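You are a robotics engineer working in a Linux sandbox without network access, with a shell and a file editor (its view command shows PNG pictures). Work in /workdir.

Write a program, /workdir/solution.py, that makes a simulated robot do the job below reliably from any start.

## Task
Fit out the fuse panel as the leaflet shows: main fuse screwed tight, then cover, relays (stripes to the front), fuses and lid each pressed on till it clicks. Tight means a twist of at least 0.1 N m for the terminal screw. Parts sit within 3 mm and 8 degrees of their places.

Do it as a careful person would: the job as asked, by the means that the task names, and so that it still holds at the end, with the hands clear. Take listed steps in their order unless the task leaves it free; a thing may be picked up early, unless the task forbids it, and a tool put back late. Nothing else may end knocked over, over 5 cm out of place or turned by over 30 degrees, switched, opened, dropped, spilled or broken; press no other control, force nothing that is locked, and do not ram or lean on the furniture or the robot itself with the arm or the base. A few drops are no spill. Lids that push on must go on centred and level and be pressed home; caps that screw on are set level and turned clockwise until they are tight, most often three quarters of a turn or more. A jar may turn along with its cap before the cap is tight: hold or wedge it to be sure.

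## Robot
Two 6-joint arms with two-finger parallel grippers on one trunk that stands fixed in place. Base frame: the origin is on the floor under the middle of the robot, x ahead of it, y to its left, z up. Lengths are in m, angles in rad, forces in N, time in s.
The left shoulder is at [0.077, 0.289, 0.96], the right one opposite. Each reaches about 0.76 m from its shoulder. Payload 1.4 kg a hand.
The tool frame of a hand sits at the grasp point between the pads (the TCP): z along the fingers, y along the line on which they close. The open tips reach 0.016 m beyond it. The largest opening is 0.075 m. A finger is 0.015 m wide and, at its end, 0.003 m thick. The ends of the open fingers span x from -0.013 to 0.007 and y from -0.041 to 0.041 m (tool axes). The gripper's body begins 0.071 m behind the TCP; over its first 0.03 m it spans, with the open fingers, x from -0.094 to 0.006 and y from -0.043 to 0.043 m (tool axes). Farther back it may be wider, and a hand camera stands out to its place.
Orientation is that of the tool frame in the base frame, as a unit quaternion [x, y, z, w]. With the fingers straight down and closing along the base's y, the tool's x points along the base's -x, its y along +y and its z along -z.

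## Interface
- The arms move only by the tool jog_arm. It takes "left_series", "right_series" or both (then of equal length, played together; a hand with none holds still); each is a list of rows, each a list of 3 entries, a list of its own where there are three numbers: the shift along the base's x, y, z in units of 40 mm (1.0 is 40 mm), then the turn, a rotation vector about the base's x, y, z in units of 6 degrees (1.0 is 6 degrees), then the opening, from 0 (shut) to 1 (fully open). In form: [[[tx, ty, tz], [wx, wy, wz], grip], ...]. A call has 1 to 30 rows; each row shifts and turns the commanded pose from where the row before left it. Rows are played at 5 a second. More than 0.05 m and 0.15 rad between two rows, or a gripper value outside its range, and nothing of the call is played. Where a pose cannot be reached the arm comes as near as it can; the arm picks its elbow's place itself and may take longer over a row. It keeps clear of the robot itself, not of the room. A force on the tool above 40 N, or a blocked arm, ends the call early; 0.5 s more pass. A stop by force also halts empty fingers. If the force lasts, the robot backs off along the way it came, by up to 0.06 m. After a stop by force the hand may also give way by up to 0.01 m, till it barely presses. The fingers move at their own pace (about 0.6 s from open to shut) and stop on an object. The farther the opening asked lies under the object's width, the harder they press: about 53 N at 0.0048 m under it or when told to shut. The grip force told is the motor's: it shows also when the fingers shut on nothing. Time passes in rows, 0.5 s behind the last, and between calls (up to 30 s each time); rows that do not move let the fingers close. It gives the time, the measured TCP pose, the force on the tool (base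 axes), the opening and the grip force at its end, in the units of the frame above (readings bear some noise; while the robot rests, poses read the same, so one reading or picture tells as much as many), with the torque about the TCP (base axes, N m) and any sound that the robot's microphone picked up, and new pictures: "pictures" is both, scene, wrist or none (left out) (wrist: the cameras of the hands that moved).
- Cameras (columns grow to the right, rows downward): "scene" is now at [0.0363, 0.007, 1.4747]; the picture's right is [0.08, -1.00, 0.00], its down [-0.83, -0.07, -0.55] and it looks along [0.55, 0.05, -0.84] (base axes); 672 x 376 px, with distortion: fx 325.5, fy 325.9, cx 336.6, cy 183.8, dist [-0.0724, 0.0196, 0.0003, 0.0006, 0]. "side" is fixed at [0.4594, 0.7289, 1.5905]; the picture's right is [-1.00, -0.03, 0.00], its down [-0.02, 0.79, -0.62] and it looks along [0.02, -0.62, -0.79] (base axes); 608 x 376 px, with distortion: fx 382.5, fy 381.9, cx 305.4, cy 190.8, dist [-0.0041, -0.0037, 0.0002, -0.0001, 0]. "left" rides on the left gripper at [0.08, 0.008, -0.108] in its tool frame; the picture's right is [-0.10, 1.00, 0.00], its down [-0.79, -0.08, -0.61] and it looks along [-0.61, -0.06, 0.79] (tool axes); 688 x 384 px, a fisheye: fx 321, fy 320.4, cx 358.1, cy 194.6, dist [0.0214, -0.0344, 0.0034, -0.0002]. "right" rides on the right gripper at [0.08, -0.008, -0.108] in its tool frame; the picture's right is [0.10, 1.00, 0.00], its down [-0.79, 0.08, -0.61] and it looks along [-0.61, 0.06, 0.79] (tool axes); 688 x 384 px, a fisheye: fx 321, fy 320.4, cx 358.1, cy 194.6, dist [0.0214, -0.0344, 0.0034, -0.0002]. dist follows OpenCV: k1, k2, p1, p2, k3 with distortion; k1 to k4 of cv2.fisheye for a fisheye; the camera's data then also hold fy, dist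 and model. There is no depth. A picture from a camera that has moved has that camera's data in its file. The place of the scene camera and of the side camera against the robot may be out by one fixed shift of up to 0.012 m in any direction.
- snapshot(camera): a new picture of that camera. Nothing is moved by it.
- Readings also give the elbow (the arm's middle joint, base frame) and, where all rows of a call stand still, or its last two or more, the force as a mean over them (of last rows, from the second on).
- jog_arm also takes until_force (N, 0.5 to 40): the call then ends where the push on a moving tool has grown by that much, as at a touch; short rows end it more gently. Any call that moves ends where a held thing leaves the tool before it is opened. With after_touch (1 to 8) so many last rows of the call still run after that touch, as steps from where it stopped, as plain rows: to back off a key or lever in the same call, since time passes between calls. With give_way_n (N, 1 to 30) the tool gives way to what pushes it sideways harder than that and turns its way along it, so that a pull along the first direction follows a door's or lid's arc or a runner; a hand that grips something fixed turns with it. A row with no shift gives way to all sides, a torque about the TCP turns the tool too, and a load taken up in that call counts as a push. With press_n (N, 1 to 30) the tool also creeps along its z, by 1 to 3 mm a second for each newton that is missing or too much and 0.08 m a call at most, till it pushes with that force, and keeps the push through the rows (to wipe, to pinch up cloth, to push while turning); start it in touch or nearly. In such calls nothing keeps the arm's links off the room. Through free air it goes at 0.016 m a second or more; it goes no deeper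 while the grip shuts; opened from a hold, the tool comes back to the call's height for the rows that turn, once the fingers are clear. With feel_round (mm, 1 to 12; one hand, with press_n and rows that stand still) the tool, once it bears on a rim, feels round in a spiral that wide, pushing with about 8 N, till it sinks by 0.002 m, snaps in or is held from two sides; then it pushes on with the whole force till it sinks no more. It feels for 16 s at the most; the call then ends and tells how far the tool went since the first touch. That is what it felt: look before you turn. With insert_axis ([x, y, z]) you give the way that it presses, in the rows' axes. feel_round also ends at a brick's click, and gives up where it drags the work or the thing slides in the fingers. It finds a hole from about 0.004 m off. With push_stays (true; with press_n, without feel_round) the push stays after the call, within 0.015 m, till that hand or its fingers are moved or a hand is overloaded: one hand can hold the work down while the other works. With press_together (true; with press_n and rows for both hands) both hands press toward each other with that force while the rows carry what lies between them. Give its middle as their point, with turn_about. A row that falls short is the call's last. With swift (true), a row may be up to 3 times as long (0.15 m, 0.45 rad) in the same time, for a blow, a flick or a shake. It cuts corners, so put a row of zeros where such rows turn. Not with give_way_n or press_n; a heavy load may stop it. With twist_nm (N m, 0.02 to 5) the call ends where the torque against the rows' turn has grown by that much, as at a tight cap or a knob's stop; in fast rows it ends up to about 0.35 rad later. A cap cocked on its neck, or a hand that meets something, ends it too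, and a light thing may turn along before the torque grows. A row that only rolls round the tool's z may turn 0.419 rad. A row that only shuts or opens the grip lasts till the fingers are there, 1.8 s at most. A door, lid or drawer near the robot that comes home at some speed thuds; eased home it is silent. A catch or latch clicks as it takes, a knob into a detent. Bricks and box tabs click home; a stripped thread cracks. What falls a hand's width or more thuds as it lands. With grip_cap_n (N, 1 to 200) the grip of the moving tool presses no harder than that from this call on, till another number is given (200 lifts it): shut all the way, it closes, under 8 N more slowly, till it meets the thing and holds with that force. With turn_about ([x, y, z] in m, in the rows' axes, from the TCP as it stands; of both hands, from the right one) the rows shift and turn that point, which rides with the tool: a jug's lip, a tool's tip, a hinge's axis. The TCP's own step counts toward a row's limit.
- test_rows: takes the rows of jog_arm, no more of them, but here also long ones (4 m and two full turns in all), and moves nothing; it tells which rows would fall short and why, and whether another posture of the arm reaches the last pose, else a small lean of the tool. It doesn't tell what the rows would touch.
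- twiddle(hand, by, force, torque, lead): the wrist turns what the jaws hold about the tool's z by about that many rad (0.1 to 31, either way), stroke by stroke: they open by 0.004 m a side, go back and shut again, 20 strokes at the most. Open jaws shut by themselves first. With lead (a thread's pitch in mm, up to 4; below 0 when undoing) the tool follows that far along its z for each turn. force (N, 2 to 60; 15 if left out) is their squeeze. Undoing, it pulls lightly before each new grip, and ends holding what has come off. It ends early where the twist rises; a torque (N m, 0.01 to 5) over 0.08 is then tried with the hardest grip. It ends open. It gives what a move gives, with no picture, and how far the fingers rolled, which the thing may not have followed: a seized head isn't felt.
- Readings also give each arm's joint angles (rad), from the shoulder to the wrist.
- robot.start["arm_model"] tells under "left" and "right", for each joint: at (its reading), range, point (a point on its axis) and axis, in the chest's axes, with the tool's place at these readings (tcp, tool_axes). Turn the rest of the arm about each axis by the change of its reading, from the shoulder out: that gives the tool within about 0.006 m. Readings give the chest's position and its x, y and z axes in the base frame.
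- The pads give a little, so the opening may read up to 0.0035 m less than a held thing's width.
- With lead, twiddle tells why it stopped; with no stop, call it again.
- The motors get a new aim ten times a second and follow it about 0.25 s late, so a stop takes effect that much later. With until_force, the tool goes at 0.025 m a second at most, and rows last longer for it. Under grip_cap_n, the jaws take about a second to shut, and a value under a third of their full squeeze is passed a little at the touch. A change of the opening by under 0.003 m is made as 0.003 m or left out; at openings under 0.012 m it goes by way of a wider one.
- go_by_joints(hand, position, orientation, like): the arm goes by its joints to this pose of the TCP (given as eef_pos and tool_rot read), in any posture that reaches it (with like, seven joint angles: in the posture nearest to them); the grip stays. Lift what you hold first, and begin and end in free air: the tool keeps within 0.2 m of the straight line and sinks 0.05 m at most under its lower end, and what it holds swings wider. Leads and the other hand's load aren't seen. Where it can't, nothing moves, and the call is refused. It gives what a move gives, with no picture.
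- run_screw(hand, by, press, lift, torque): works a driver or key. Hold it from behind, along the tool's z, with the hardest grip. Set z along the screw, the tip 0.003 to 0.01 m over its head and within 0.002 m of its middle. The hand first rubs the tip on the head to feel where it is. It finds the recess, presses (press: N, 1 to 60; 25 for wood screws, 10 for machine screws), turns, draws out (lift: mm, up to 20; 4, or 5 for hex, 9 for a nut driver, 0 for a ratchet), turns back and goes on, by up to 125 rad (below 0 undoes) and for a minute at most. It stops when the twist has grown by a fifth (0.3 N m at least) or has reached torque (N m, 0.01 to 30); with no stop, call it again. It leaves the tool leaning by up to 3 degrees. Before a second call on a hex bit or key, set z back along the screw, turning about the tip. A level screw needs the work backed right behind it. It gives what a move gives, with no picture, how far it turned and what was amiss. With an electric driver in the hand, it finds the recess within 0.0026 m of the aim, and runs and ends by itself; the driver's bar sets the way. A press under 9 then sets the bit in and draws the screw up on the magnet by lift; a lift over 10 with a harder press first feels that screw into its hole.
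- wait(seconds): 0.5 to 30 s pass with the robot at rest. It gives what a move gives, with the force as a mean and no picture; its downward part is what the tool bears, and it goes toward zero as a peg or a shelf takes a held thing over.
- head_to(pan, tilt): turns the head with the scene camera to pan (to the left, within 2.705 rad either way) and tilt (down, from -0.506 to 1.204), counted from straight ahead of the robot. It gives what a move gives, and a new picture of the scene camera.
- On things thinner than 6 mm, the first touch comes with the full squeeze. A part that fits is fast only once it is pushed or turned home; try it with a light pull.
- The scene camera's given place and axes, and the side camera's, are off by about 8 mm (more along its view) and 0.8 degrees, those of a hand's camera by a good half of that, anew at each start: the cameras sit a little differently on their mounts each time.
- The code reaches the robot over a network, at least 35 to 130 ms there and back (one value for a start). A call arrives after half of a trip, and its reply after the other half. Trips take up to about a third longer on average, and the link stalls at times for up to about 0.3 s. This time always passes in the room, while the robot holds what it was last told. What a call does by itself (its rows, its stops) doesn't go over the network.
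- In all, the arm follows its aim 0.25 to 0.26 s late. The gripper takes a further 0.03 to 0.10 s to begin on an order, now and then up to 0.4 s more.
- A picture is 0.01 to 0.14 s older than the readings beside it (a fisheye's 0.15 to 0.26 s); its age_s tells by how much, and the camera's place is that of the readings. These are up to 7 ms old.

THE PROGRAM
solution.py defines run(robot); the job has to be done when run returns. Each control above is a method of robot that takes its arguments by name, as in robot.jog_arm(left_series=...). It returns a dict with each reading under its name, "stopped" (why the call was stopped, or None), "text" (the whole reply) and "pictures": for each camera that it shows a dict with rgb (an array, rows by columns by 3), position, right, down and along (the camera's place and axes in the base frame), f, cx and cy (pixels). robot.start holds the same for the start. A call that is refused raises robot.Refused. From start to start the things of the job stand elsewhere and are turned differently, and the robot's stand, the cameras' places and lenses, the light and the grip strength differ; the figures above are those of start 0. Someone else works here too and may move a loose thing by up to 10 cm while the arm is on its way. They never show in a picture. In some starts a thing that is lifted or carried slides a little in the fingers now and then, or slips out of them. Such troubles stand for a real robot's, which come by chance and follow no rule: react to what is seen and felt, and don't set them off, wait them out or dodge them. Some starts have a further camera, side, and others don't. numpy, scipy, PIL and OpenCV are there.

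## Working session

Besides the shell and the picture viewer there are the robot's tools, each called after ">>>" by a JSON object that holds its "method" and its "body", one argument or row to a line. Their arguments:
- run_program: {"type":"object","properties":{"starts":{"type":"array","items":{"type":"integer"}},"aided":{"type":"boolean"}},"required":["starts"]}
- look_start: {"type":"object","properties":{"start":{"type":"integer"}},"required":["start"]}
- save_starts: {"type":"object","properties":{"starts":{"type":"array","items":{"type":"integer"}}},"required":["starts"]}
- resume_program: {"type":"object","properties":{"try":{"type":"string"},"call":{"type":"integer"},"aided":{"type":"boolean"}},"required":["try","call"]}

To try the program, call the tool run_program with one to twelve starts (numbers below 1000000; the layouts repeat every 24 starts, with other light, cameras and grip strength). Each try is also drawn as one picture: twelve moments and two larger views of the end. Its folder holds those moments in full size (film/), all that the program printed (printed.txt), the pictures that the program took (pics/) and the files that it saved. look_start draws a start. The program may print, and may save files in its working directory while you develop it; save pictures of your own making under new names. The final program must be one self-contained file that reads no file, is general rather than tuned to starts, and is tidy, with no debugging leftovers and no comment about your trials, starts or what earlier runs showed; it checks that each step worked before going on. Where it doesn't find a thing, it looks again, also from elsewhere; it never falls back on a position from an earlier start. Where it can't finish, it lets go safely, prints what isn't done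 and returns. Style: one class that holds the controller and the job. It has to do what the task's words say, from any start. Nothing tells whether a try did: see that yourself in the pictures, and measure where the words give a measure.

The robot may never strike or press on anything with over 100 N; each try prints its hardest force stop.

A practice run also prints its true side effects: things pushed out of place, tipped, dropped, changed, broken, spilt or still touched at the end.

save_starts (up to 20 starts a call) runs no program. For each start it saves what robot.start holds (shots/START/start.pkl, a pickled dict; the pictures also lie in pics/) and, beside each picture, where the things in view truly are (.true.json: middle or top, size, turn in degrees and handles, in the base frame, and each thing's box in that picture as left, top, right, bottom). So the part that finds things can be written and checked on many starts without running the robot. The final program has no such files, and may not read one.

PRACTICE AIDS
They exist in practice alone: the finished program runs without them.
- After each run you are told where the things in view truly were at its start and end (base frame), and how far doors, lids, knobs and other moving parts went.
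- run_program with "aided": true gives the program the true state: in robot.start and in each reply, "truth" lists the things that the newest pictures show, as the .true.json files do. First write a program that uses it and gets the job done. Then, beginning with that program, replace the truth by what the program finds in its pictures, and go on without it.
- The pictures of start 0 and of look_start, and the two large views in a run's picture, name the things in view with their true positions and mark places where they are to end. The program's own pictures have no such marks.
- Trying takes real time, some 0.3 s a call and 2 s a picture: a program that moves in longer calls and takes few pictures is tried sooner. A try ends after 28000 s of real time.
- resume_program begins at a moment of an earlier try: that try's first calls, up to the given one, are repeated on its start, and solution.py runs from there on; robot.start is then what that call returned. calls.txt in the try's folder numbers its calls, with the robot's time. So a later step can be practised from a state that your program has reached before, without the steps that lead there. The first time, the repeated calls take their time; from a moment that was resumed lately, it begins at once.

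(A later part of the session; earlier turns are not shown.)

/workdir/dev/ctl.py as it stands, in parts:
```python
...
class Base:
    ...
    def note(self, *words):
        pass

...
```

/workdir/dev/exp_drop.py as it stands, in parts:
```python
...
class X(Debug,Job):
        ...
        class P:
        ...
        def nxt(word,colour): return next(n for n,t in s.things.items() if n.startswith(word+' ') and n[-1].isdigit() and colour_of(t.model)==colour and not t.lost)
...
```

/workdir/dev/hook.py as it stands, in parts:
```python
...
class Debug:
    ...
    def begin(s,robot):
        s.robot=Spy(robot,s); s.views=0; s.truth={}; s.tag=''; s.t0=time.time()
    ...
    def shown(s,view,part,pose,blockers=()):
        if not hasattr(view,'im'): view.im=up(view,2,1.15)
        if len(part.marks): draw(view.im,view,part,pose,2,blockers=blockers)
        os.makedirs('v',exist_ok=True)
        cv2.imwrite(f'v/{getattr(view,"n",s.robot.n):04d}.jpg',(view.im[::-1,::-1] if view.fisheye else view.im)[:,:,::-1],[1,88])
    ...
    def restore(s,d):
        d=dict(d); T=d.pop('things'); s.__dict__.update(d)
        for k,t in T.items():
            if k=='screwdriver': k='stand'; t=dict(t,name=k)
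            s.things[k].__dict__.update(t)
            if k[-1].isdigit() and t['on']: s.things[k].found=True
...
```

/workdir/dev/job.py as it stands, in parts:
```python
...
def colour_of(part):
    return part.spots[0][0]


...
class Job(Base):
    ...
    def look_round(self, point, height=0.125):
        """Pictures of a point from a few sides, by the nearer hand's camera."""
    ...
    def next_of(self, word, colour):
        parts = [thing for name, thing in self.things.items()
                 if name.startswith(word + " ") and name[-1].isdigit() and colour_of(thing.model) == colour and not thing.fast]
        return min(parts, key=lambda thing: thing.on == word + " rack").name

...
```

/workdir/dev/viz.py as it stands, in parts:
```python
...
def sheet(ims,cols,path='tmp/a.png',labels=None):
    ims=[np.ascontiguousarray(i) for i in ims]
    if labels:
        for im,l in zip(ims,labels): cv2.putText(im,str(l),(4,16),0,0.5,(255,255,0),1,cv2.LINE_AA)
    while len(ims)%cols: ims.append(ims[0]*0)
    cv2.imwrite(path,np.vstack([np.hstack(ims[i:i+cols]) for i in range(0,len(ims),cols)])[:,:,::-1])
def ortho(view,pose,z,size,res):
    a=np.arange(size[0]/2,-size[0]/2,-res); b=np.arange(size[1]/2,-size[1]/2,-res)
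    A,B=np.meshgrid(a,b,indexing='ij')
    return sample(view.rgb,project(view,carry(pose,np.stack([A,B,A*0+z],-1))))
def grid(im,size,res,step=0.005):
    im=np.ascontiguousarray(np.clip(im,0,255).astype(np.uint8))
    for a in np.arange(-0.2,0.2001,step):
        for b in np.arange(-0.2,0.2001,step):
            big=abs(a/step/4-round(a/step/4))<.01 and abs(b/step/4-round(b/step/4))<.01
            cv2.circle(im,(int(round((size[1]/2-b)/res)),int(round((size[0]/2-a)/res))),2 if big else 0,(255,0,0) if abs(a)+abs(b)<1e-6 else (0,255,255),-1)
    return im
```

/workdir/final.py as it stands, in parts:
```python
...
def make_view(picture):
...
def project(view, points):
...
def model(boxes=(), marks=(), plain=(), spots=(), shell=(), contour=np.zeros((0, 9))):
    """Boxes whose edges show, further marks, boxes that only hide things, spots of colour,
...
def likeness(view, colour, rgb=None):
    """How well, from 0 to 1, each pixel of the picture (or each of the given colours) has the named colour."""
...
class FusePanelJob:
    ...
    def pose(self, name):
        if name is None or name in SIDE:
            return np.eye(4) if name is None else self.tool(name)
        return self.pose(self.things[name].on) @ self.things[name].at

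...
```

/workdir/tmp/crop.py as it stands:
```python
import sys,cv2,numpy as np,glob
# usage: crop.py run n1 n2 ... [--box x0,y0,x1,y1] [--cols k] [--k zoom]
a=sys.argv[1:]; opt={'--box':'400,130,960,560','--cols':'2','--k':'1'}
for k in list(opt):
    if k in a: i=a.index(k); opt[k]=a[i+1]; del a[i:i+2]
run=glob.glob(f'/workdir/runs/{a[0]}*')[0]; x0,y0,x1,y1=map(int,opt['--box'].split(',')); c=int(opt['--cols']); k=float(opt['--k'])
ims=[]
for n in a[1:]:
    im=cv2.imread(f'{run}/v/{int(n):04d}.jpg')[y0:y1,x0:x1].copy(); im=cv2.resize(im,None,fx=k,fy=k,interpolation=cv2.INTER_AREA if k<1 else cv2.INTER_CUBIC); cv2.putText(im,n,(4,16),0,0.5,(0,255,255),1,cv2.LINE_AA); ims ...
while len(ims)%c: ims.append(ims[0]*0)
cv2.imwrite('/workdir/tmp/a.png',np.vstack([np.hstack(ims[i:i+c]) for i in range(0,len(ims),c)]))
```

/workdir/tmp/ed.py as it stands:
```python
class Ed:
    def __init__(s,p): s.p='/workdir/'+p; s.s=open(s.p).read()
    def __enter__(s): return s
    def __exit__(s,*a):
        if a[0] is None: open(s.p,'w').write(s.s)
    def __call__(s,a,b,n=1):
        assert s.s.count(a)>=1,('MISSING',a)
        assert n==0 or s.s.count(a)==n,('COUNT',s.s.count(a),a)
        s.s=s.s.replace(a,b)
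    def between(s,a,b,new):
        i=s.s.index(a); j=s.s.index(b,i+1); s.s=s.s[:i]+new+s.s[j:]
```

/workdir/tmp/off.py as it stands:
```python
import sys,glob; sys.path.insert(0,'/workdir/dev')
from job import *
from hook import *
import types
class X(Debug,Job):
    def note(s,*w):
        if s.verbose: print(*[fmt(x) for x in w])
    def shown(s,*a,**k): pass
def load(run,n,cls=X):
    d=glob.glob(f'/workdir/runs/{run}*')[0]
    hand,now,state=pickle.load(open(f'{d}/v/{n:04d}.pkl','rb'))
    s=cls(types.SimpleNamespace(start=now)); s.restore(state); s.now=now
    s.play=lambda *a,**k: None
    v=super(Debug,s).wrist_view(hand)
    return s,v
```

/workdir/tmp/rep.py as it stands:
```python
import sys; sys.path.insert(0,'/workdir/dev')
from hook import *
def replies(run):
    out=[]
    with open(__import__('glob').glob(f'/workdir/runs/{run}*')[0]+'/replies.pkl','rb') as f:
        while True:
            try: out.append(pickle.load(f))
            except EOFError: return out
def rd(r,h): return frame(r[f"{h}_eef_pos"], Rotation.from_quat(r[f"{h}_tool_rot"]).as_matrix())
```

>>> {"method": "run_program", "body": {
  "starts": [62],
  "aided": true
}}

```text
start 62: the program crashed; ended at 49 s after 25 calls; force stops 0; side effects: none; picture: runs/062_start62/film.png
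truly, at the start (base frame, m): main fuse middle [0.62, -0.152, 0.763], turned -102.0 degrees; green fuse middle [0.475, 0.329, 0.771], turned -68.0 degrees; yellow fuse middle [0.417, 0.344, 0.771], turned -68.0 degrees; red fuse middle [0.458, 0.244, 0.771], turned -68.0 degrees; orange fuse middle [0.489, 0.295, 0.771], turned -68.0 degrees; blue fuse middle [0.431, 0.31, 0.771], turned -68.0 degrees; orange fuse middle [0.462, 0.362, 0.771], turned -68.0 degrees; yellow fuse middle [0.503, 0.262, 0.771], turned -68.0 degrees; green fuse middle [0.445, 0.277, 0.771], turned -68.0 degrees; blue relay middle [0.449, -0.191, 0.773], turned 175.0 degrees; white relay middle [0.402, -0.127, 0.773], turned -95.0 degrees; white relay middle [0.454, -0.131, 0.773], turned -95.0 degrees; brown relay middle [0.397, -0.186, 0.773], turned -5.0 degrees; terminal cover middle [0.744, -0.316, 0.755], turned -5.0 degrees; fuse panel lid middle [0.635, 0.351, 0.772], turned -81.0 degrees; relay holder middle [0.426, -0.159, 0.753], turned -95.0 degrees
truly, at the end (base frame, m): main fuse middle [0.62, -0.152, 0.763], turned -102.0 degrees; green fuse middle [0.475, 0.329, 0.771], turned -68.0 degrees; yellow fuse middle [0.417, 0.344, 0.771], turned -68.0 degrees; red fuse middle [0.458, 0.244, 0.771], turned -68.0 degrees; orange fuse middle [0.489, 0.295, 0.771], turned -68.0 degrees; blue fuse middle [0.431, 0.31, 0.771], turned -68.0 degrees; orange fuse middle [0.462, 0.362, 0.771], turned -68.0 degrees; yellow fuse middle [0.503, 0.262, 0.771], turned -68.0 degrees; green fuse middle [0.445, 0.277, 0.771], turned -68.0 degrees; blue relay middle [0.449, -0.191, 0.773], turned 175.0 degrees; white relay middle [0.402, -0.127, 0.773], turned -95.0 degrees; white relay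 middle [0.454, -0.131, 0.773], turned -95.0 degrees; brown relay middle [0.397, -0.186, 0.773], turned -5.0 degrees; terminal screw middle [0.586, -0.204, 0.76], turned -102.0 degrees; terminal screw middle [0.629, -0.213, 0.76], turned -102.0 degrees; terminal cover middle [0.744, -0.316, 0.755], turned -5.0 degrees
Traceback (most recent call last):
  File "solution.py", line 53, in run
    s.checkpoint('end')
    ~~~~~~~~~~~~^^^^^^^
  File "/workdir/dev/hook.py", line 51, in checkpoint
    pickle.dump((s.robot.n,s.state()),open(f'ck_{name}.pkl','wb')); s.note('CHECKPOINT',name,'call',s.robot.n,'t',s.now['t'],'real',time.time()-s.t0)
    ~~~~~~~~~~~^^^^^^^^^^^^^^^^^^^^^^^^^^^^^^^^^^^^^^^^^^^^^^^^^^^
AttributeError: Can't get local object 'X.go.<locals>.nxt'
```

```bash
cd /workdir; tail -30 runs/062_start62/dbg.txt | cut -c1-200
```

```text
    pickle.dump((hand,dict(s.now,pictures={hand:pic}),s.state()),open(f'v/{v.n:04d}.pkl','wb'))
    ~~~~~~~~~~~^^^^^^^^^^^^^^^^^^^^^^^^^^^^^^^^^^^^^^^^^^^^^^^^^^^^^^^^^^^^^^^^^^^^^^^^^^^^^^^^
AttributeError: Can't get local object 'X.go.<locals>.nxt'

[23] travel room 128.96 lift 0
[25]    truth main fuse [0.62, -0.152, 0.763] yaw -102.00 tilt 0 [0.756, 0.771]
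[25]    truth green fuse [0.475, 0.329, 0.771] yaw -68.00 tilt 0 [0.753, 0.788]
[25]    truth yellow fuse [0.417, 0.344, 0.771] yaw -68.00 tilt 0 [0.753, 0.788]
[25]    truth red fuse [0.458, 0.244, 0.771] yaw -68.00 tilt 0 [0.753, 0.788]
[25]    truth orange fuse [0.489, 0.295, 0.771] yaw -68.00 tilt 0 [0.753, 0.788]
[25]    truth blue fuse [0.431, 0.31, 0.771] yaw -68.00 tilt 0 [0.753, 0.788]
[25]    truth orange fuse [0.462, 0.362, 0.771] yaw -68.00 tilt 0 [0.753, 0.788]
[25]    truth yellow fuse [0.503, 0.262, 0.771] yaw -68.00 tilt 0 [0.753, 0.788]
[25]    truth green fuse [0.445, 0.277, 0.771] yaw -68.00 tilt 0 [0.753, 0.788]
[25]    truth blue relay [0.449, -0.191, 0.773] yaw 175.00 tilt 0 [0.755, 0.792]
[25]    truth white relay [0.402, -0.127, 0.773] yaw -95.00 tilt 0 [0.755, 0.792]
[25]    truth white relay [0.454, -0.131, 0.773] yaw -95.00 tilt 0 [0.755, 0.792]
[25]    truth brown relay [0.397, -0.186, 0.773] yaw -5.00 tilt 0 [0.755, 0.792]
[25]    truth terminal screw [0.586, -0.204, 0.76] yaw -102.00 tilt 0 [0.752, 0.768]
[25]    truth terminal screw [0.629, -0.213, 0.76] yaw -102.00 tilt 0 [0.752, 0.768]
[25]    truth terminal cover [0.744, -0.316, 0.755] yaw -5.00 tilt 0 [0.74, 0.769]
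[25] Traceback (most recent call last):
  File "solution.py", line 51, in run
    try: s.go()
         ~~~~^^
  File "solution.py", line 38, in go
    pickle.dump((s.now,s.state()),open('scene.pkl','wb'))
    ~~~~~~~~~~~^^^^^^^^^^^^^^^^^^^^^^^^^^^^^^^^^^^^^^^^^^
AttributeError: Can't get local object 'X.go.<locals>.nxt'
```

```bash
cd /workdir; python - <<'EOF'
import sys; sys.path.insert(0,'/workdir/tmp')
from ed import Ed
with Ed('dev/exp_drop.py') as e:
    e("""        def nxt(word,colour): return next(n for n,t in s.things.items() if n.startswith(word+' ') and n[-1].isdigit() and colour_of(t.model)==colour and not t.lost)
        s.next_of=nxt
""","")
    e("    def go(s):","""    def next_of(s,word,colour): return next(n for n,t in s.things.items() if n.startswith(word+' ') and n[-1].isdigit() and colour_of(t.model)==colour and not t.lost)
    def go(s):""")
    e("        s.robot=P()\n","        s.robot=P(); P.n=real.n\n")
    e("""                s.note('TROUBLE',k,traceback.format_exc())
""","""                s.note('TROUBLE',k,traceback.format_exc())
                if not isinstance(e,Trouble): raise
""")
    e("for k in (8,9,10,11,7,2,3,4,12","for k in (8,9,10,11,7,2,4,12")
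EOF
cp dev/exp_drop.py solution.py; python -c "import solution"
```

```text
(no output)
```

>>> {"method": "run_program", "body": {
  "starts": [62],
  "aided": true
}}

```text
start 62: the program crashed; ended at 284 s after 119 calls; force stops 0; side effects: none; picture: runs/063_start62/film.png
truly, at the start (base frame, m): main fuse middle [0.62, -0.152, 0.763], turned -102.0 degrees; green fuse middle [0.475, 0.329, 0.771], turned -68.0 degrees; yellow fuse middle [0.417, 0.344, 0.771], turned -68.0 degrees; red fuse middle [0.458, 0.244, 0.771], turned -68.0 degrees; orange fuse middle [0.489, 0.295, 0.771], turned -68.0 degrees; blue fuse middle [0.431, 0.31, 0.771], turned -68.0 degrees; orange fuse middle [0.462, 0.362, 0.771], turned -68.0 degrees; yellow fuse middle [0.503, 0.262, 0.771], turned -68.0 degrees; green fuse middle [0.445, 0.277, 0.771], turned -68.0 degrees; blue relay middle [0.449, -0.191, 0.773], turned 175.0 degrees; white relay middle [0.402, -0.127, 0.773], turned -95.0 degrees; white relay middle [0.454, -0.131, 0.773], turned -95.0 degrees; brown relay middle [0.397, -0.186, 0.773], turned -5.0 degrees; terminal cover middle [0.744, -0.316, 0.755], turned -5.0 degrees; fuse panel lid middle [0.635, 0.351, 0.772], turned -81.0 degrees; relay holder middle [0.426, -0.159, 0.753], turned -95.0 degrees
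truly, at the end (base frame, m): 
Traceback (most recent call last):
  File "solution.py", line 53, in run
    s.checkpoint('end')
    ~~~~~~~~~~~~^^^^^^^
  File "/workdir/dev/hook.py", line 51, in checkpoint
    pickle.dump((s.robot.n,s.state()),open(f'ck_{name}.pkl','wb')); s.note('CHECKPOINT',name,'call',s.robot.n,'t',s.now['t'],'real',time.time()-s.t0)
                                                                                                                  ~~~~~^^^^^
KeyError: 't'
```

```bash
cd /workdir; grep -E "DROP|TROUBLE|truth|Error|VIEW|heard" runs/063_start62/dbg.txt | cut -c1-200; tail -14 runs/063_start62/dbg.txt | cut -c1-200; tail -3 runs/063_start62/calls.txt; python - <<'EOF'
import cv2,glob
f=sorted(glob.glob('/workdir/runs/063_start62/pics/*scene.png'))[-1]; im=cv2.imread(f); print(f)
cv2.imwrite('/workdir/tmp/a.png',cv2.resize(im[90:330,80:600],None,fx=3,fy=3,interpolation=cv2.INTER_CUBIC))
EOF
```

```text
[22] DROP relay 01 row 9 of 21 [545.78 -92.40 840.90]
[29] DROP relay 00 row 5 of 12 [562.36 -56.43 838.56]
[36] DROP relay 10 row 0 of 12 [ 400.30 -148.92  810.45]
[43] DROP relay 11 row 9 of 18 [504.59 -97.94 836.52]
[52] DROP cover row 4 of 15 [ 688.86 -394.12  812.59]
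[62] DROP screw 0 row 3 of 11 [ 595.46 -148.13  824.22]
[70] TROUBLE 4 Traceback (most recent call last):
[71] DROP driver row 3 of 9 [ 338.82 -440.25  855.77]
[79] DROP fuse 03 row 1 of 10 [527.96 223.00 816.48]
[85] DROP fuse 13 row 6 of 11 [590.34  91.29 815.66]
[91] DROP fuse 00 row 0 of 16 [460.89 345.44 832.10]
[97] DROP fuse 11 row 1 of 12 [457.54 273.16 839.28]
[103] DROP fuse 02 row 2 of 10 [520.82 221.20 815.03]
[109] DROP fuse 10 row 5 of 14 [520.58 192.38 842.46]
[115] DROP fuse 01 row 3 of 13 [522.86 226.64 818.51]
[118]    truth main fuse [0.62, -0.152, 0.763] yaw -102.00 tilt 0 [0.756, 0.771]
[118]    truth green fuse [0.475, 0.329, 0.771] yaw -68.00 tilt 0 [0.753, 0.788]
[118]    truth yellow fuse [0.417, 0.344, 0.771] yaw -68.00 tilt 0 [0.753, 0.788]
[118]    truth red fuse [0.458, 0.244, 0.771] yaw -68.00 tilt 0 [0.753, 0.788]
[118]    truth orange fuse [0.489, 0.295, 0.771] yaw -68.00 tilt 0 [0.753, 0.788]
[118]    truth blue fuse [0.431, 0.31, 0.771] yaw -68.00 tilt 0 [0.753, 0.788]
[118]    truth orange fuse [0.462, 0.362, 0.771] yaw -68.00 tilt 0 [0.753, 0.788]
[118]    truth yellow fuse [0.503, 0.262, 0.771] yaw -68.00 tilt 0 [0.753, 0.788]
[118]    truth green fuse [0.445, 0.277, 0.771] yaw -68.00 tilt 0 [0.753, 0.788]
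[118]    truth blue relay [0.465, -0.086, 0.758] yaw -87.00 tilt 103 [0.74, 0.776]
[118]    truth white relay [0.402, -0.126, 0.773] yaw -95.00 tilt 0 [0.755, 0.792]
[118]    truth white relay [0.47, -0.249, 0.754] yaw 19.00 tilt 90 [0.74, 0.768]
[118]    truth brown relay [0.498, -0.204, 0.757] yaw -103.00 tilt 64 [0.736, 0.779]
[118]    truth terminal screw [0.586, -0.204, 0.76] yaw -102.00 tilt 0 [0.752, 0.768]
[118]    truth terminal screw [0.629, -0.213, 0.76] yaw -102.00 tilt 0 [0.752, 0.768]
[118]    truth terminal cover [0.759, -0.306, 0.773] yaw -56.00 tilt 1 [0.758, 0.788]
[119] TROUBLE view 'right_eef_pos'
[119] TROUBLE view 'right_eef_pos'
[119] TROUBLE view 'right_eef_pos'
[119] TROUBLE view 'left_eef_pos'
[119] TROUBLE view 'left_eef_pos'
[119] TROUBLE view 'left_eef_pos'
[119] TROUBLE view 'left_eef_pos'
[119] TROUBLE view 'left_eef_pos'
[118]    truth white relay [0.47, -0.249, 0.754] yaw 19.00 tilt 90 [0.74, 0.768]
[118]    truth brown relay [0.498, -0.204, 0.757] yaw -103.00 tilt 64 [0.736, 0.779]
[118]    truth terminal screw [0.586, -0.204, 0.76] yaw -102.00 tilt 0 [0.752, 0.768]
[118]    truth terminal screw [0.629, -0.213, 0.76] yaw -102.00 tilt 0 [0.752, 0.768]
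[118]    truth terminal cover [0.759, -0.306, 0.773] yaw -56.00 tilt 1 [0.758, 0.788]
[119]    << snapshot None  taken
[119] TROUBLE view 'right_eef_pos'
[119] TROUBLE view 'right_eef_pos'
[119] TROUBLE view 'right_eef_pos'
[119] TROUBLE view 'left_eef_pos'
[119] TROUBLE view 'left_eef_pos'
[119] TROUBLE view 'left_eef_pos'
[119] TROUBLE view 'left_eef_pos'
[119] TROUBLE view 'left_eef_pos'
117 283.2 s jog_arm
118 284.3 s head_to
119 284.4 s snapshot
/workdir/runs/063_start62/pics/148_scene.png
```

View /workdir/tmp/a.png

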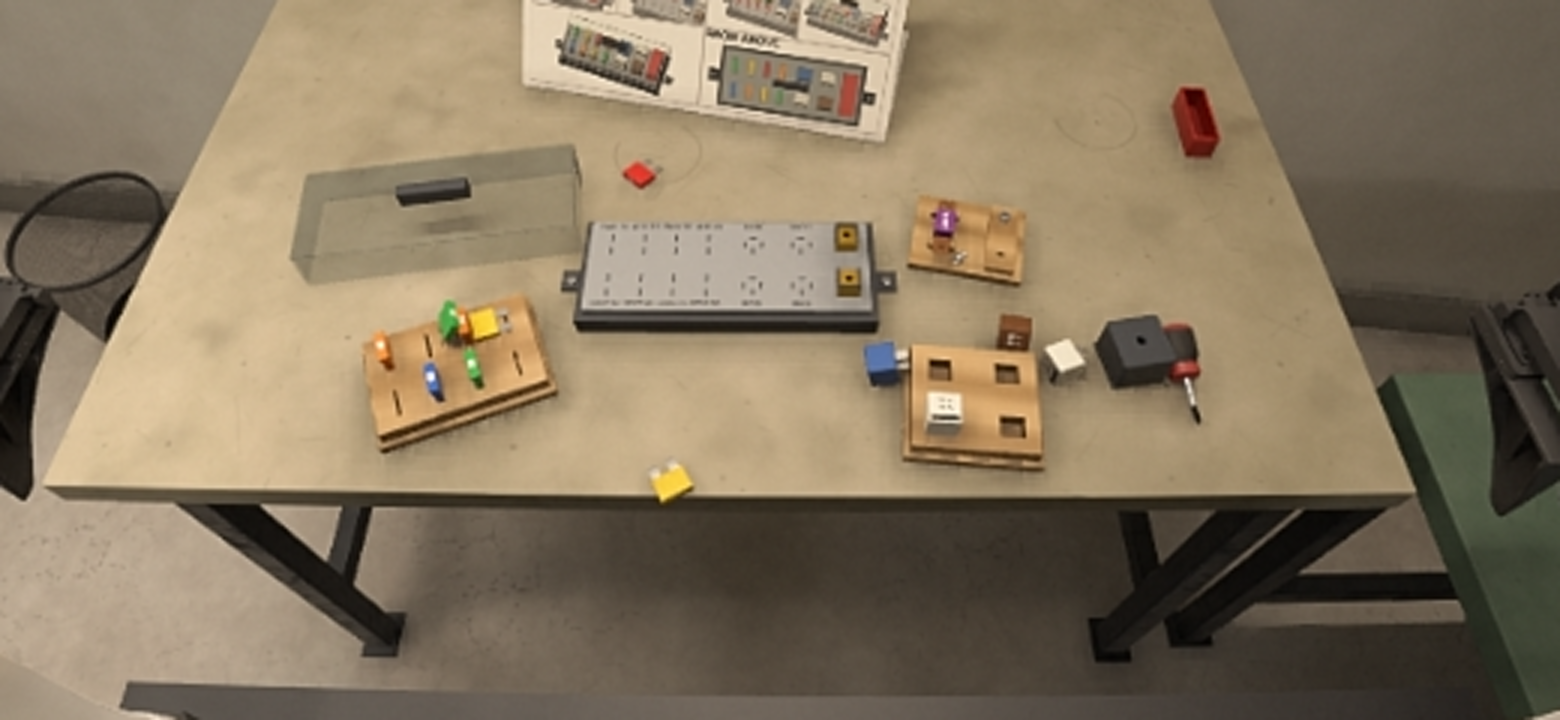

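```bash
cd /workdir; cat > tmp/q.py <<'EOF'
import sys; sys.path.insert(0,'/workdir/tmp')
from rep import *
R=replies('063')
for n,k,kw,r in R[-6:]:
    print(n,k,[(t['name'],t['centre']) for t in r.get('truth') or []][:3],len(r.get('truth') or []))
for n,k,kw,r in R[-2:]:
    for t in r.get('truth') or []: print('   ',t)
EOF
python tmp/q.py | cut -c1-220; sed -n '/TROUBLE 4/,+14p' runs/063_start62/dbg.txt | cut -c1-160
```

```text
114 jog_arm [] 0
115 jog_arm [] 0
115 jog_arm [] 0
117 jog_arm [] 0
118 head_to [] 0
119 snapshot [] 0
[70] TROUBLE 4 Traceback (most recent call last):
  File "solution.py", line 29, in go
    try: steps[k][1]()
         ~~~~~~~~~~~^^
  File "/workdir/dev/job.py", line 697, in tighten
    self.line_up(hand, "panel", raised(post, rise + HEAD) @ flat(yaw=first), (0.035, 0.011))
    ~~~~~~~~~~~~^^^^^^^^^^^^^^^^^^^^^^^^^^^^^^^^^^^^^^^^^^^^^^^^^^^^^^^^^^^^^^^^^^^^^^^^^^^^
  File "/workdir/dev/job.py", line 418, in line_up
    self.travel(hand, goal, look=True)
    ~~~~~~~~~~~^^^^^^^^^^^^^^^^^^^^^^^
  File "solution.py", line 22, in travel
    try: super().travel(hand,goal,look)
         ~~~~~~~~~~~~~~^^^^^^^^^^^^^^^^
  File "/workdir/dev/ctl.py", line 161, in travel
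    raise Trouble(f"the {hand} arm has no free way to its goal")
```

```bash
cd /workdir; cat > tmp/q.py <<'EOF'
import sys; sys.path.insert(0,'/workdir/tmp')
from rep import *
R=replies('063')
print([(n,len(r.get('truth') or [])) for n,k,kw,r in R if r.get('truth') or 'pictures' in kw])
print([n for n,k,kw,r in R][-40:]); print(R[-2][3]['text'][-600:])
EOF
python tmp/q.py | cut -c1-1500; grep -n "\[70\]\|\[69\]" runs/063_start62/dbg.txt | cut -c1-200; wc -l runs/063_start62/calls.txt
```

```text
[(1, 16), (2, 16), (3, 16), (4, 16), (5, 16), (6, 16), (7, 16), (8, 16), (9, 16), (10, 16), (11, 16), (12, 16), (13, 16), (14, 16), (15, 16), (16, 16), (17, 16), (18, 16), (19, 16), (20, 16), (21, 16), (22, 16), (22, 16), (24, 16), (25, 16), (26, 16), (27, 16), (28, 16), (29, 16), (29, 16), (31, 16), (32, 16), (33, 16), (34, 16), (35, 16), (36, 16), (36, 16), (38, 16), (39, 16), (40, 16), (41, 16), (42, 16), (43, 16), (43, 16), (45, 16), (46, 16), (47, 16), (48, 16), (49, 16), (50, 16), (51, 16), (52, 16), (54, 0), (55, 0), (56, 0), (57, 0), (58, 0), (59, 0), (60, 0), (64, 0), (65, 0), (66, 0), (70, 0), (74, 0), (75, 0), (76, 0), (81, 0), (82, 0), (87, 0), (88, 0), (93, 0), (94, 0), (99, 0), (100, 0), (105, 0), (106, 0), (111, 0), (112, 0)]
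[79, 81, 82, 83, 84, 85, 85, 87, 88, 89, 90, 91, 91, 93, 94, 95, 96, 97, 97, 99, 100, 101, 102, 103, 103, 105, 106, 107, 108, 109, 109, 111, 112, 113, 114, 115, 115, 117, 118, 119]
.0, 0.02]
left_opening: 0.02
left_finger_force: 0.0
left_joint angles: [-0.661, 0.129, 0.0, 1.73, 1.3, 1.59, -0.73]
left_elbow: [0.1029, 0.3332, 1.2219]
right_eef_pos: [0.2428, -0.4588, 0.9708]
right_tool_rot: [0.032, 0.999, -0.034, 0.023]
right_contact_force: [0.0, 0.1, -0.5]
right_ft_torque: [-0.01, -0.02, -0.02]
right_opening: 0.0423
right_finger_force: 0.1
right_joint angles: [-0.6, -0.045, 0.0, 1.901, 1.211, 1.602, -0.538]
right_elbow: [0.0669, -0.3049, 1.224]
chest position: [0.0, 0.0001, 0.9601]
chest axes: [[1.0, 0.0, 0.0], [0.0, 1.0, 0.0], [0.0, 0.0, 1.0]]
head pan, tilt: [0.0, 0.951]
152:[70] fit driver 0.86 119 [ 0.41  0.55 -0.41  0.42 -0.34  0.10]
153:[70] strokes 120.00 from 76.35
154:[70] travel room 35.27 lift 0
155:[70] TROUBLE 4 Traceback (most recent call last):
119 runs/063_start62/calls.txt
```

```bash
cd /workdir; cat > dev/exp_look.py <<'EOF'
import sys; sys.path.insert(0,'/workdir/dev')
from job import *
from hook import *
from scipy.optimize import least_squares
class X(Debug,Job): pass
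def back(view,px,z):
    r=least_squares(lambda p: project(view,np.array([p[0],p[1],z]))-(np.array(px)/3+(80,90)),[0.5,0]); return np.r_[r.x,z]
def run(robot):
    s=X(robot); s.begin(robot)
    now,d=pickle.load(open('/workdir/runs/063_start62/scene.pkl','rb')); d.pop('truth',None); s.restore(d); s.robot.n=118
    view=make_view(now['pictures']['scene'])
    try:
        for label,px,z in (('blue',(882,362),0.76),('brown',(1040,345),0.76),('driver',(1185,370),0.76),('cover',(1196,120),0.76),('screw',(958,258),0.76),
                       ('red',(640,175),0.745),('rack',(470,322),0.77),('yellow',(670,482),0.745)):
            c=back(view,px,z); s.grip['right' if c[1]<0 else 'left']=1.0
            try:
                for v in itertools.islice(s.look_round(c,0.125),2): s.note('VIEW',label,c*1e3); s.shown(v,model(),np.eye(4))
            except Exception as e: s.note('TROUBLE view',label,repr(e))
    except Exception: s.note(traceback.format_exc())
EOF
cp dev/exp_look.py solution.py; python - <<'EOF'
import sys; sys.path.insert(0,'/workdir/dev')
from exp_look import *
now,d=pickle.load(open('/workdir/runs/063_start62/scene.pkl','rb'))
s=X(SimpleNamespace(start=now)); s.restore(d); view=make_view(now['pictures']['scene'])
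for px in ((882,362),(1196,120),(670,482),(640,175)): print(back(view,px,0.75))
print({k:(t.on,t.lost) for k,t in s.things.items()}, s.grip)
EOF
```

```text
[ 0.47 -0.10  0.75]
[ 0.78 -0.48  0.75]
[0.35 0.08 0.75]
[0.70 0.14 0.75]
{'panel': (None, False), 'fuse rack': (None, False), 'relay rack': (None, False), 'tray': (None, False), 'cover': (None, True), 'lid': (None, False), 'stand': (None, False), 'leaflet': (None, False), 'driver': (None, True), 'main fuse': ('tray', False), 'screw 0': (None, True), 'screw 1': ('tray', False), 'fuse 00': (None, True), 'fuse 01': (None, True), 'fuse 02': (None, True), 'fuse 03': (None, True), 'fuse 10': (None, True), 'fuse 11': (None, True), 'fuse 12': ('fuse rack', False), 'fuse 13': (None, True), 'relay 00': (None, True), 'relay 01': (None, True), 'relay 10': (None, True), 'relay 11': (None, True)} {'right': 0.5653333333333334, 'left': 0.268}
```

>>> {"method": "resume_program", "body": {
  "try": "063_start62",
  "call": 118,
  "aided": true
}}

```text
start 62: the program ran to its end; ended at 327 s after 17 calls; force stops 0; side effects: none; picture: runs/064_start62/film.png
truly, at the start (base frame, m): main fuse middle [0.62, -0.152, 0.763], turned -102.0 degrees; green fuse middle [0.475, 0.329, 0.771], turned -68.0 degrees; yellow fuse middle [0.417, 0.344, 0.771], turned -68.0 degrees; red fuse middle [0.458, 0.244, 0.771], turned -68.0 degrees; orange fuse middle [0.489, 0.295, 0.771], turned -68.0 degrees; blue fuse middle [0.431, 0.31, 0.771], turned -68.0 degrees; orange fuse middle [0.462, 0.362, 0.771], turned -68.0 degrees; yellow fuse middle [0.503, 0.262, 0.771], turned -68.0 degrees; green fuse middle [0.445, 0.277, 0.771], turned -68.0 degrees; blue relay middle [0.449, -0.191, 0.773], turned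 175.0 degrees; white relay middle [0.402, -0.127, 0.773], turned -95.0 degrees; white relay middle [0.454, -0.131, 0.773], turned -95.0 degrees; brown relay middle [0.397, -0.186, 0.773], turned -5.0 degrees; terminal cover middle [0.744, -0.316, 0.755], turned -5.0 degrees; fuse panel lid middle [0.635, 0.351, 0.772], turned -81.0 degrees; relay holder middle [0.426, -0.159, 0.753], turned -95.0 degrees
truly, at the end (base frame, m):
```

```bash
cd /workdir; grep -E "VIEW|TROUBLE" runs/064_start62/dbg.txt; rm -f tmp/a.png; python tmp/crop.py 064 $(grep VIEW runs/064_start62/dbg.txt | sed 's/\[\([0-9]*\)\].*/\1/' | tr '\n' ' ') --box 400,300,1000,740 --cols 4 --k 0.8
```

```text
[119] VIEW blue [ 463.83 -100.28  760.00]
[120] VIEW blue [ 463.83 -100.28  760.00]
[121] VIEW brown [ 481.46 -246.21  760.00]
[122] VIEW brown [ 481.46 -246.21  760.00]
[123] VIEW driver [ 454.56 -374.64  760.00]
[124] VIEW driver [ 454.56 -374.64  760.00]
[125] VIEW cover [ 772.40 -471.53  760.00]
[126] VIEW cover [ 772.40 -471.53  760.00]
[127] VIEW screw [ 580.60 -182.45  760.00]
[128] VIEW screw [ 580.60 -182.45  760.00]
[130] VIEW red [701.72 138.25 745.00]
[131] VIEW red [701.72 138.25 745.00]
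[132] VIEW rack [499.52 275.21 770.00]
[133] VIEW rack [499.52 275.21 770.00]
[134] VIEW yellow [355.20  84.60 745.00]
[135] VIEW yellow [355.20  84.60 745.00]
```

View /workdir/tmp/a.png

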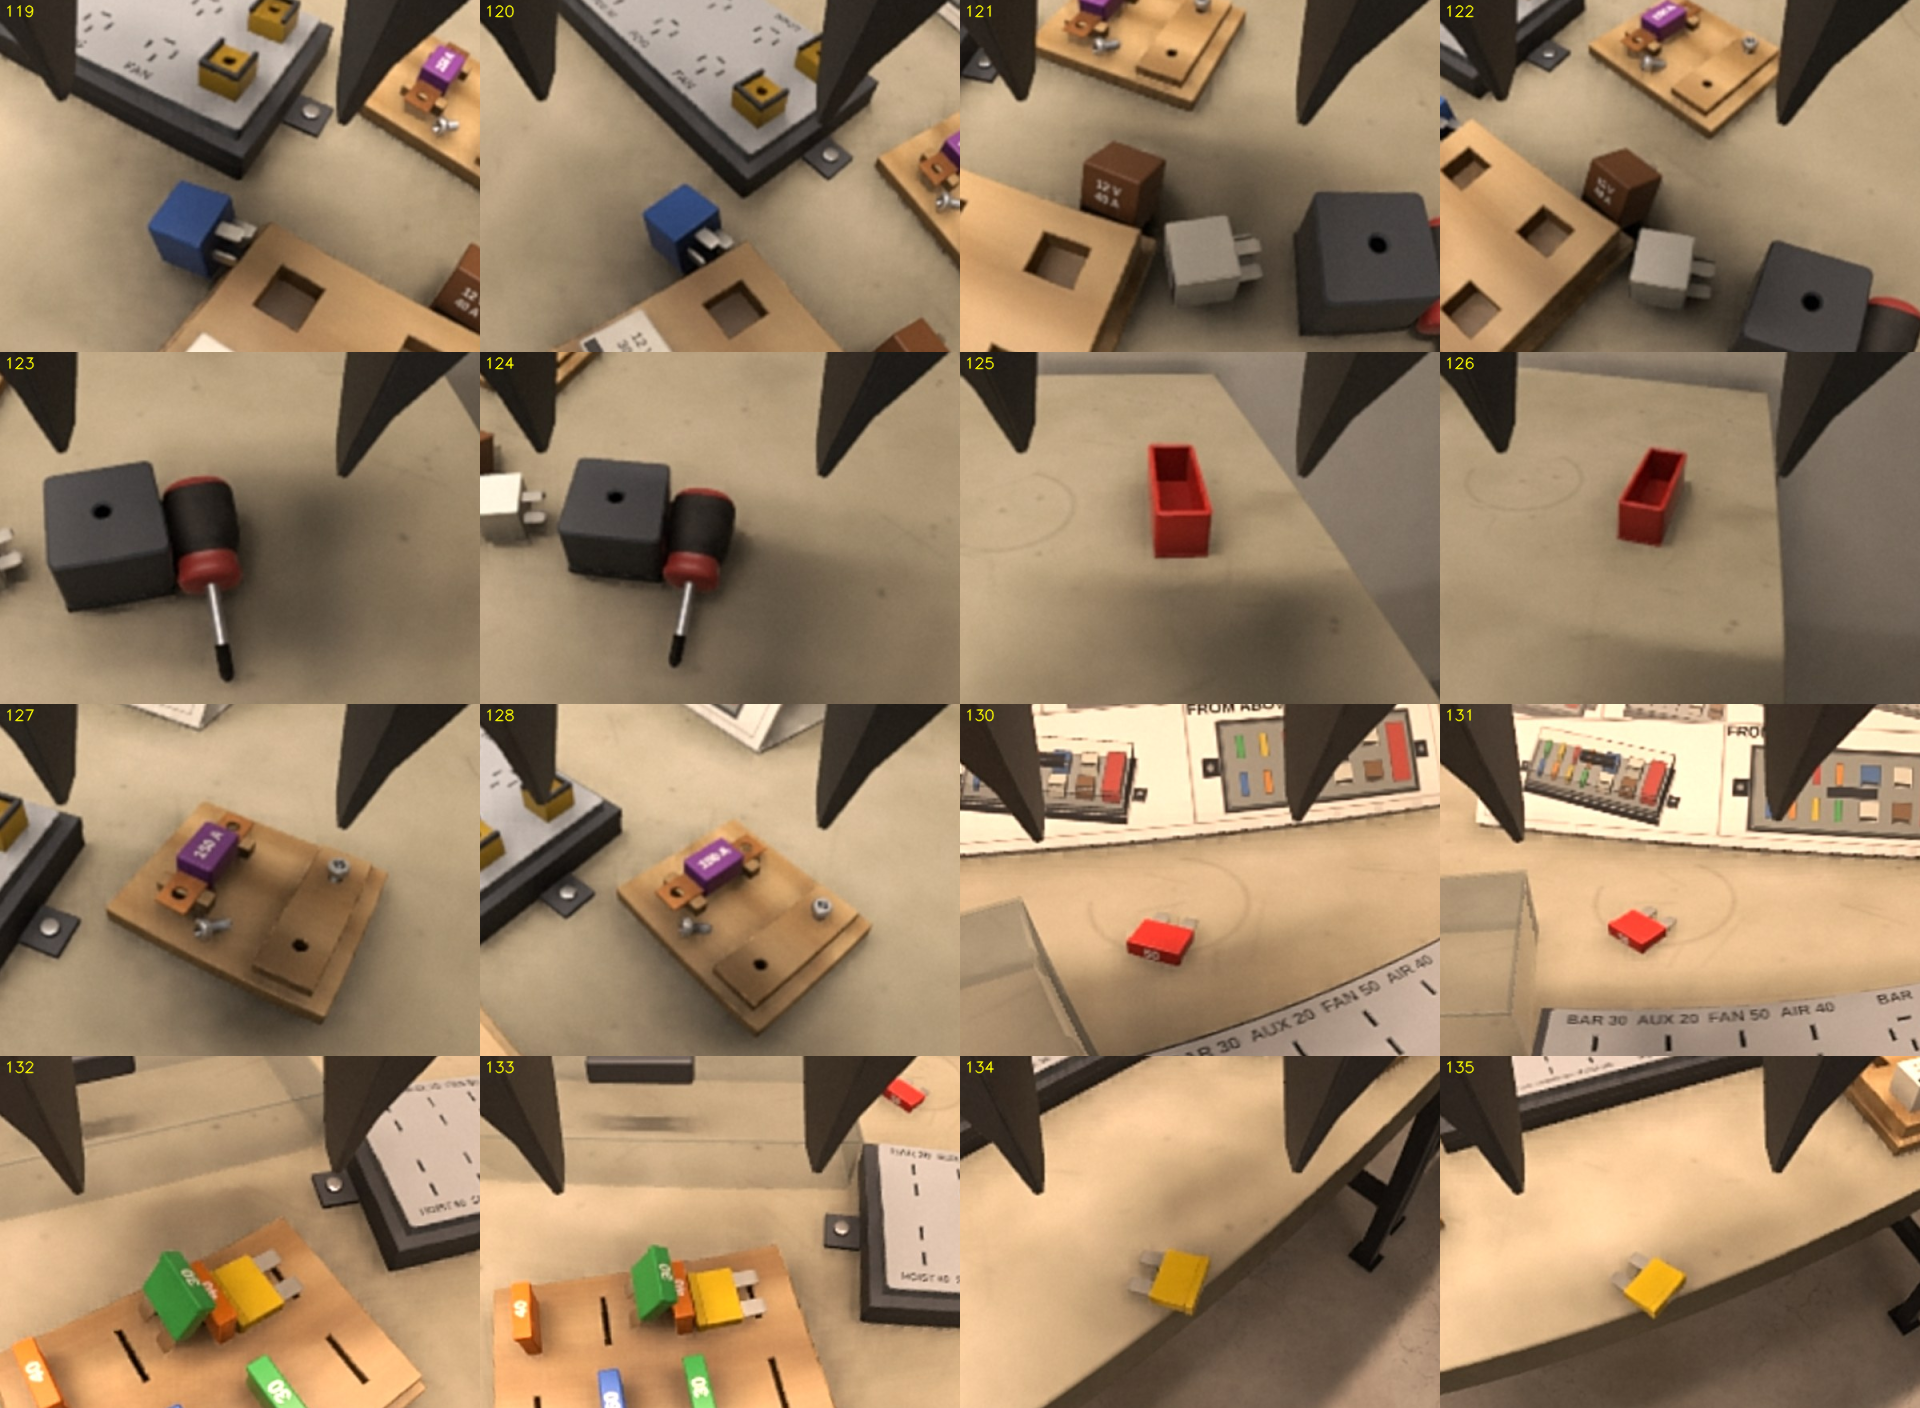

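```bash
cd /workdir/tmp; cat > q.py <<'EOF'
from off import *
COLOURS['pale']=(-105, 60, 0.025, 0.28, 0.6, 9)
ims=[]
for n,cols in ((119,['blue']),(121,['brown']),(122,['brown']),(121,['pale']),(122,['pale']),(123,['red','dark']),(125,['red']),(130,['red']),(132,['green']),(132,['yellow']),(134,['yellow']),(134,['pale'])):
    s,v=load('064',n); L=np.max([likeness(v,c) for c in cols],0)
    im=np.repeat((L*255).astype(np.uint8)[...,None],3,2)//2+ (v.rgb//2).astype(np.uint8)
    ims.append(cv2.resize(im[::-1,::-1][130:384,170:520],None,fx=1.3,fy=1.3))
sheet(ims,4,'a.png')
s,v=load('060',268); 
EOF
python q.py; cat > q2.py <<'EOF'
from off import *
s,v=load('061',265); P=s.pose('cover'); a=grid(ortho(v,P,0.0293,(0.09,0.04),0.0002),(0.09,0.04),0.0002)
s,v=load('064',134)
im=up(v,6,1.1)[::-1,::-1]; b=im[int(240*6):int(330*6),int(290*6):int(390*6)]
s,v=load('064',121)
im=up(v,6,1.3)[::-1,::-1]; c=im[int(250*6):int(340*6),int(310*6):int(410*6)]
a=cv2.copyMakeBorder(a,0,540-a.shape[0],0,0,0)
cv2.imwrite('b.png',np.hstack([a,b,c])[:,:,::-1])
EOF
python q2.py
```

```text
(no output)
```

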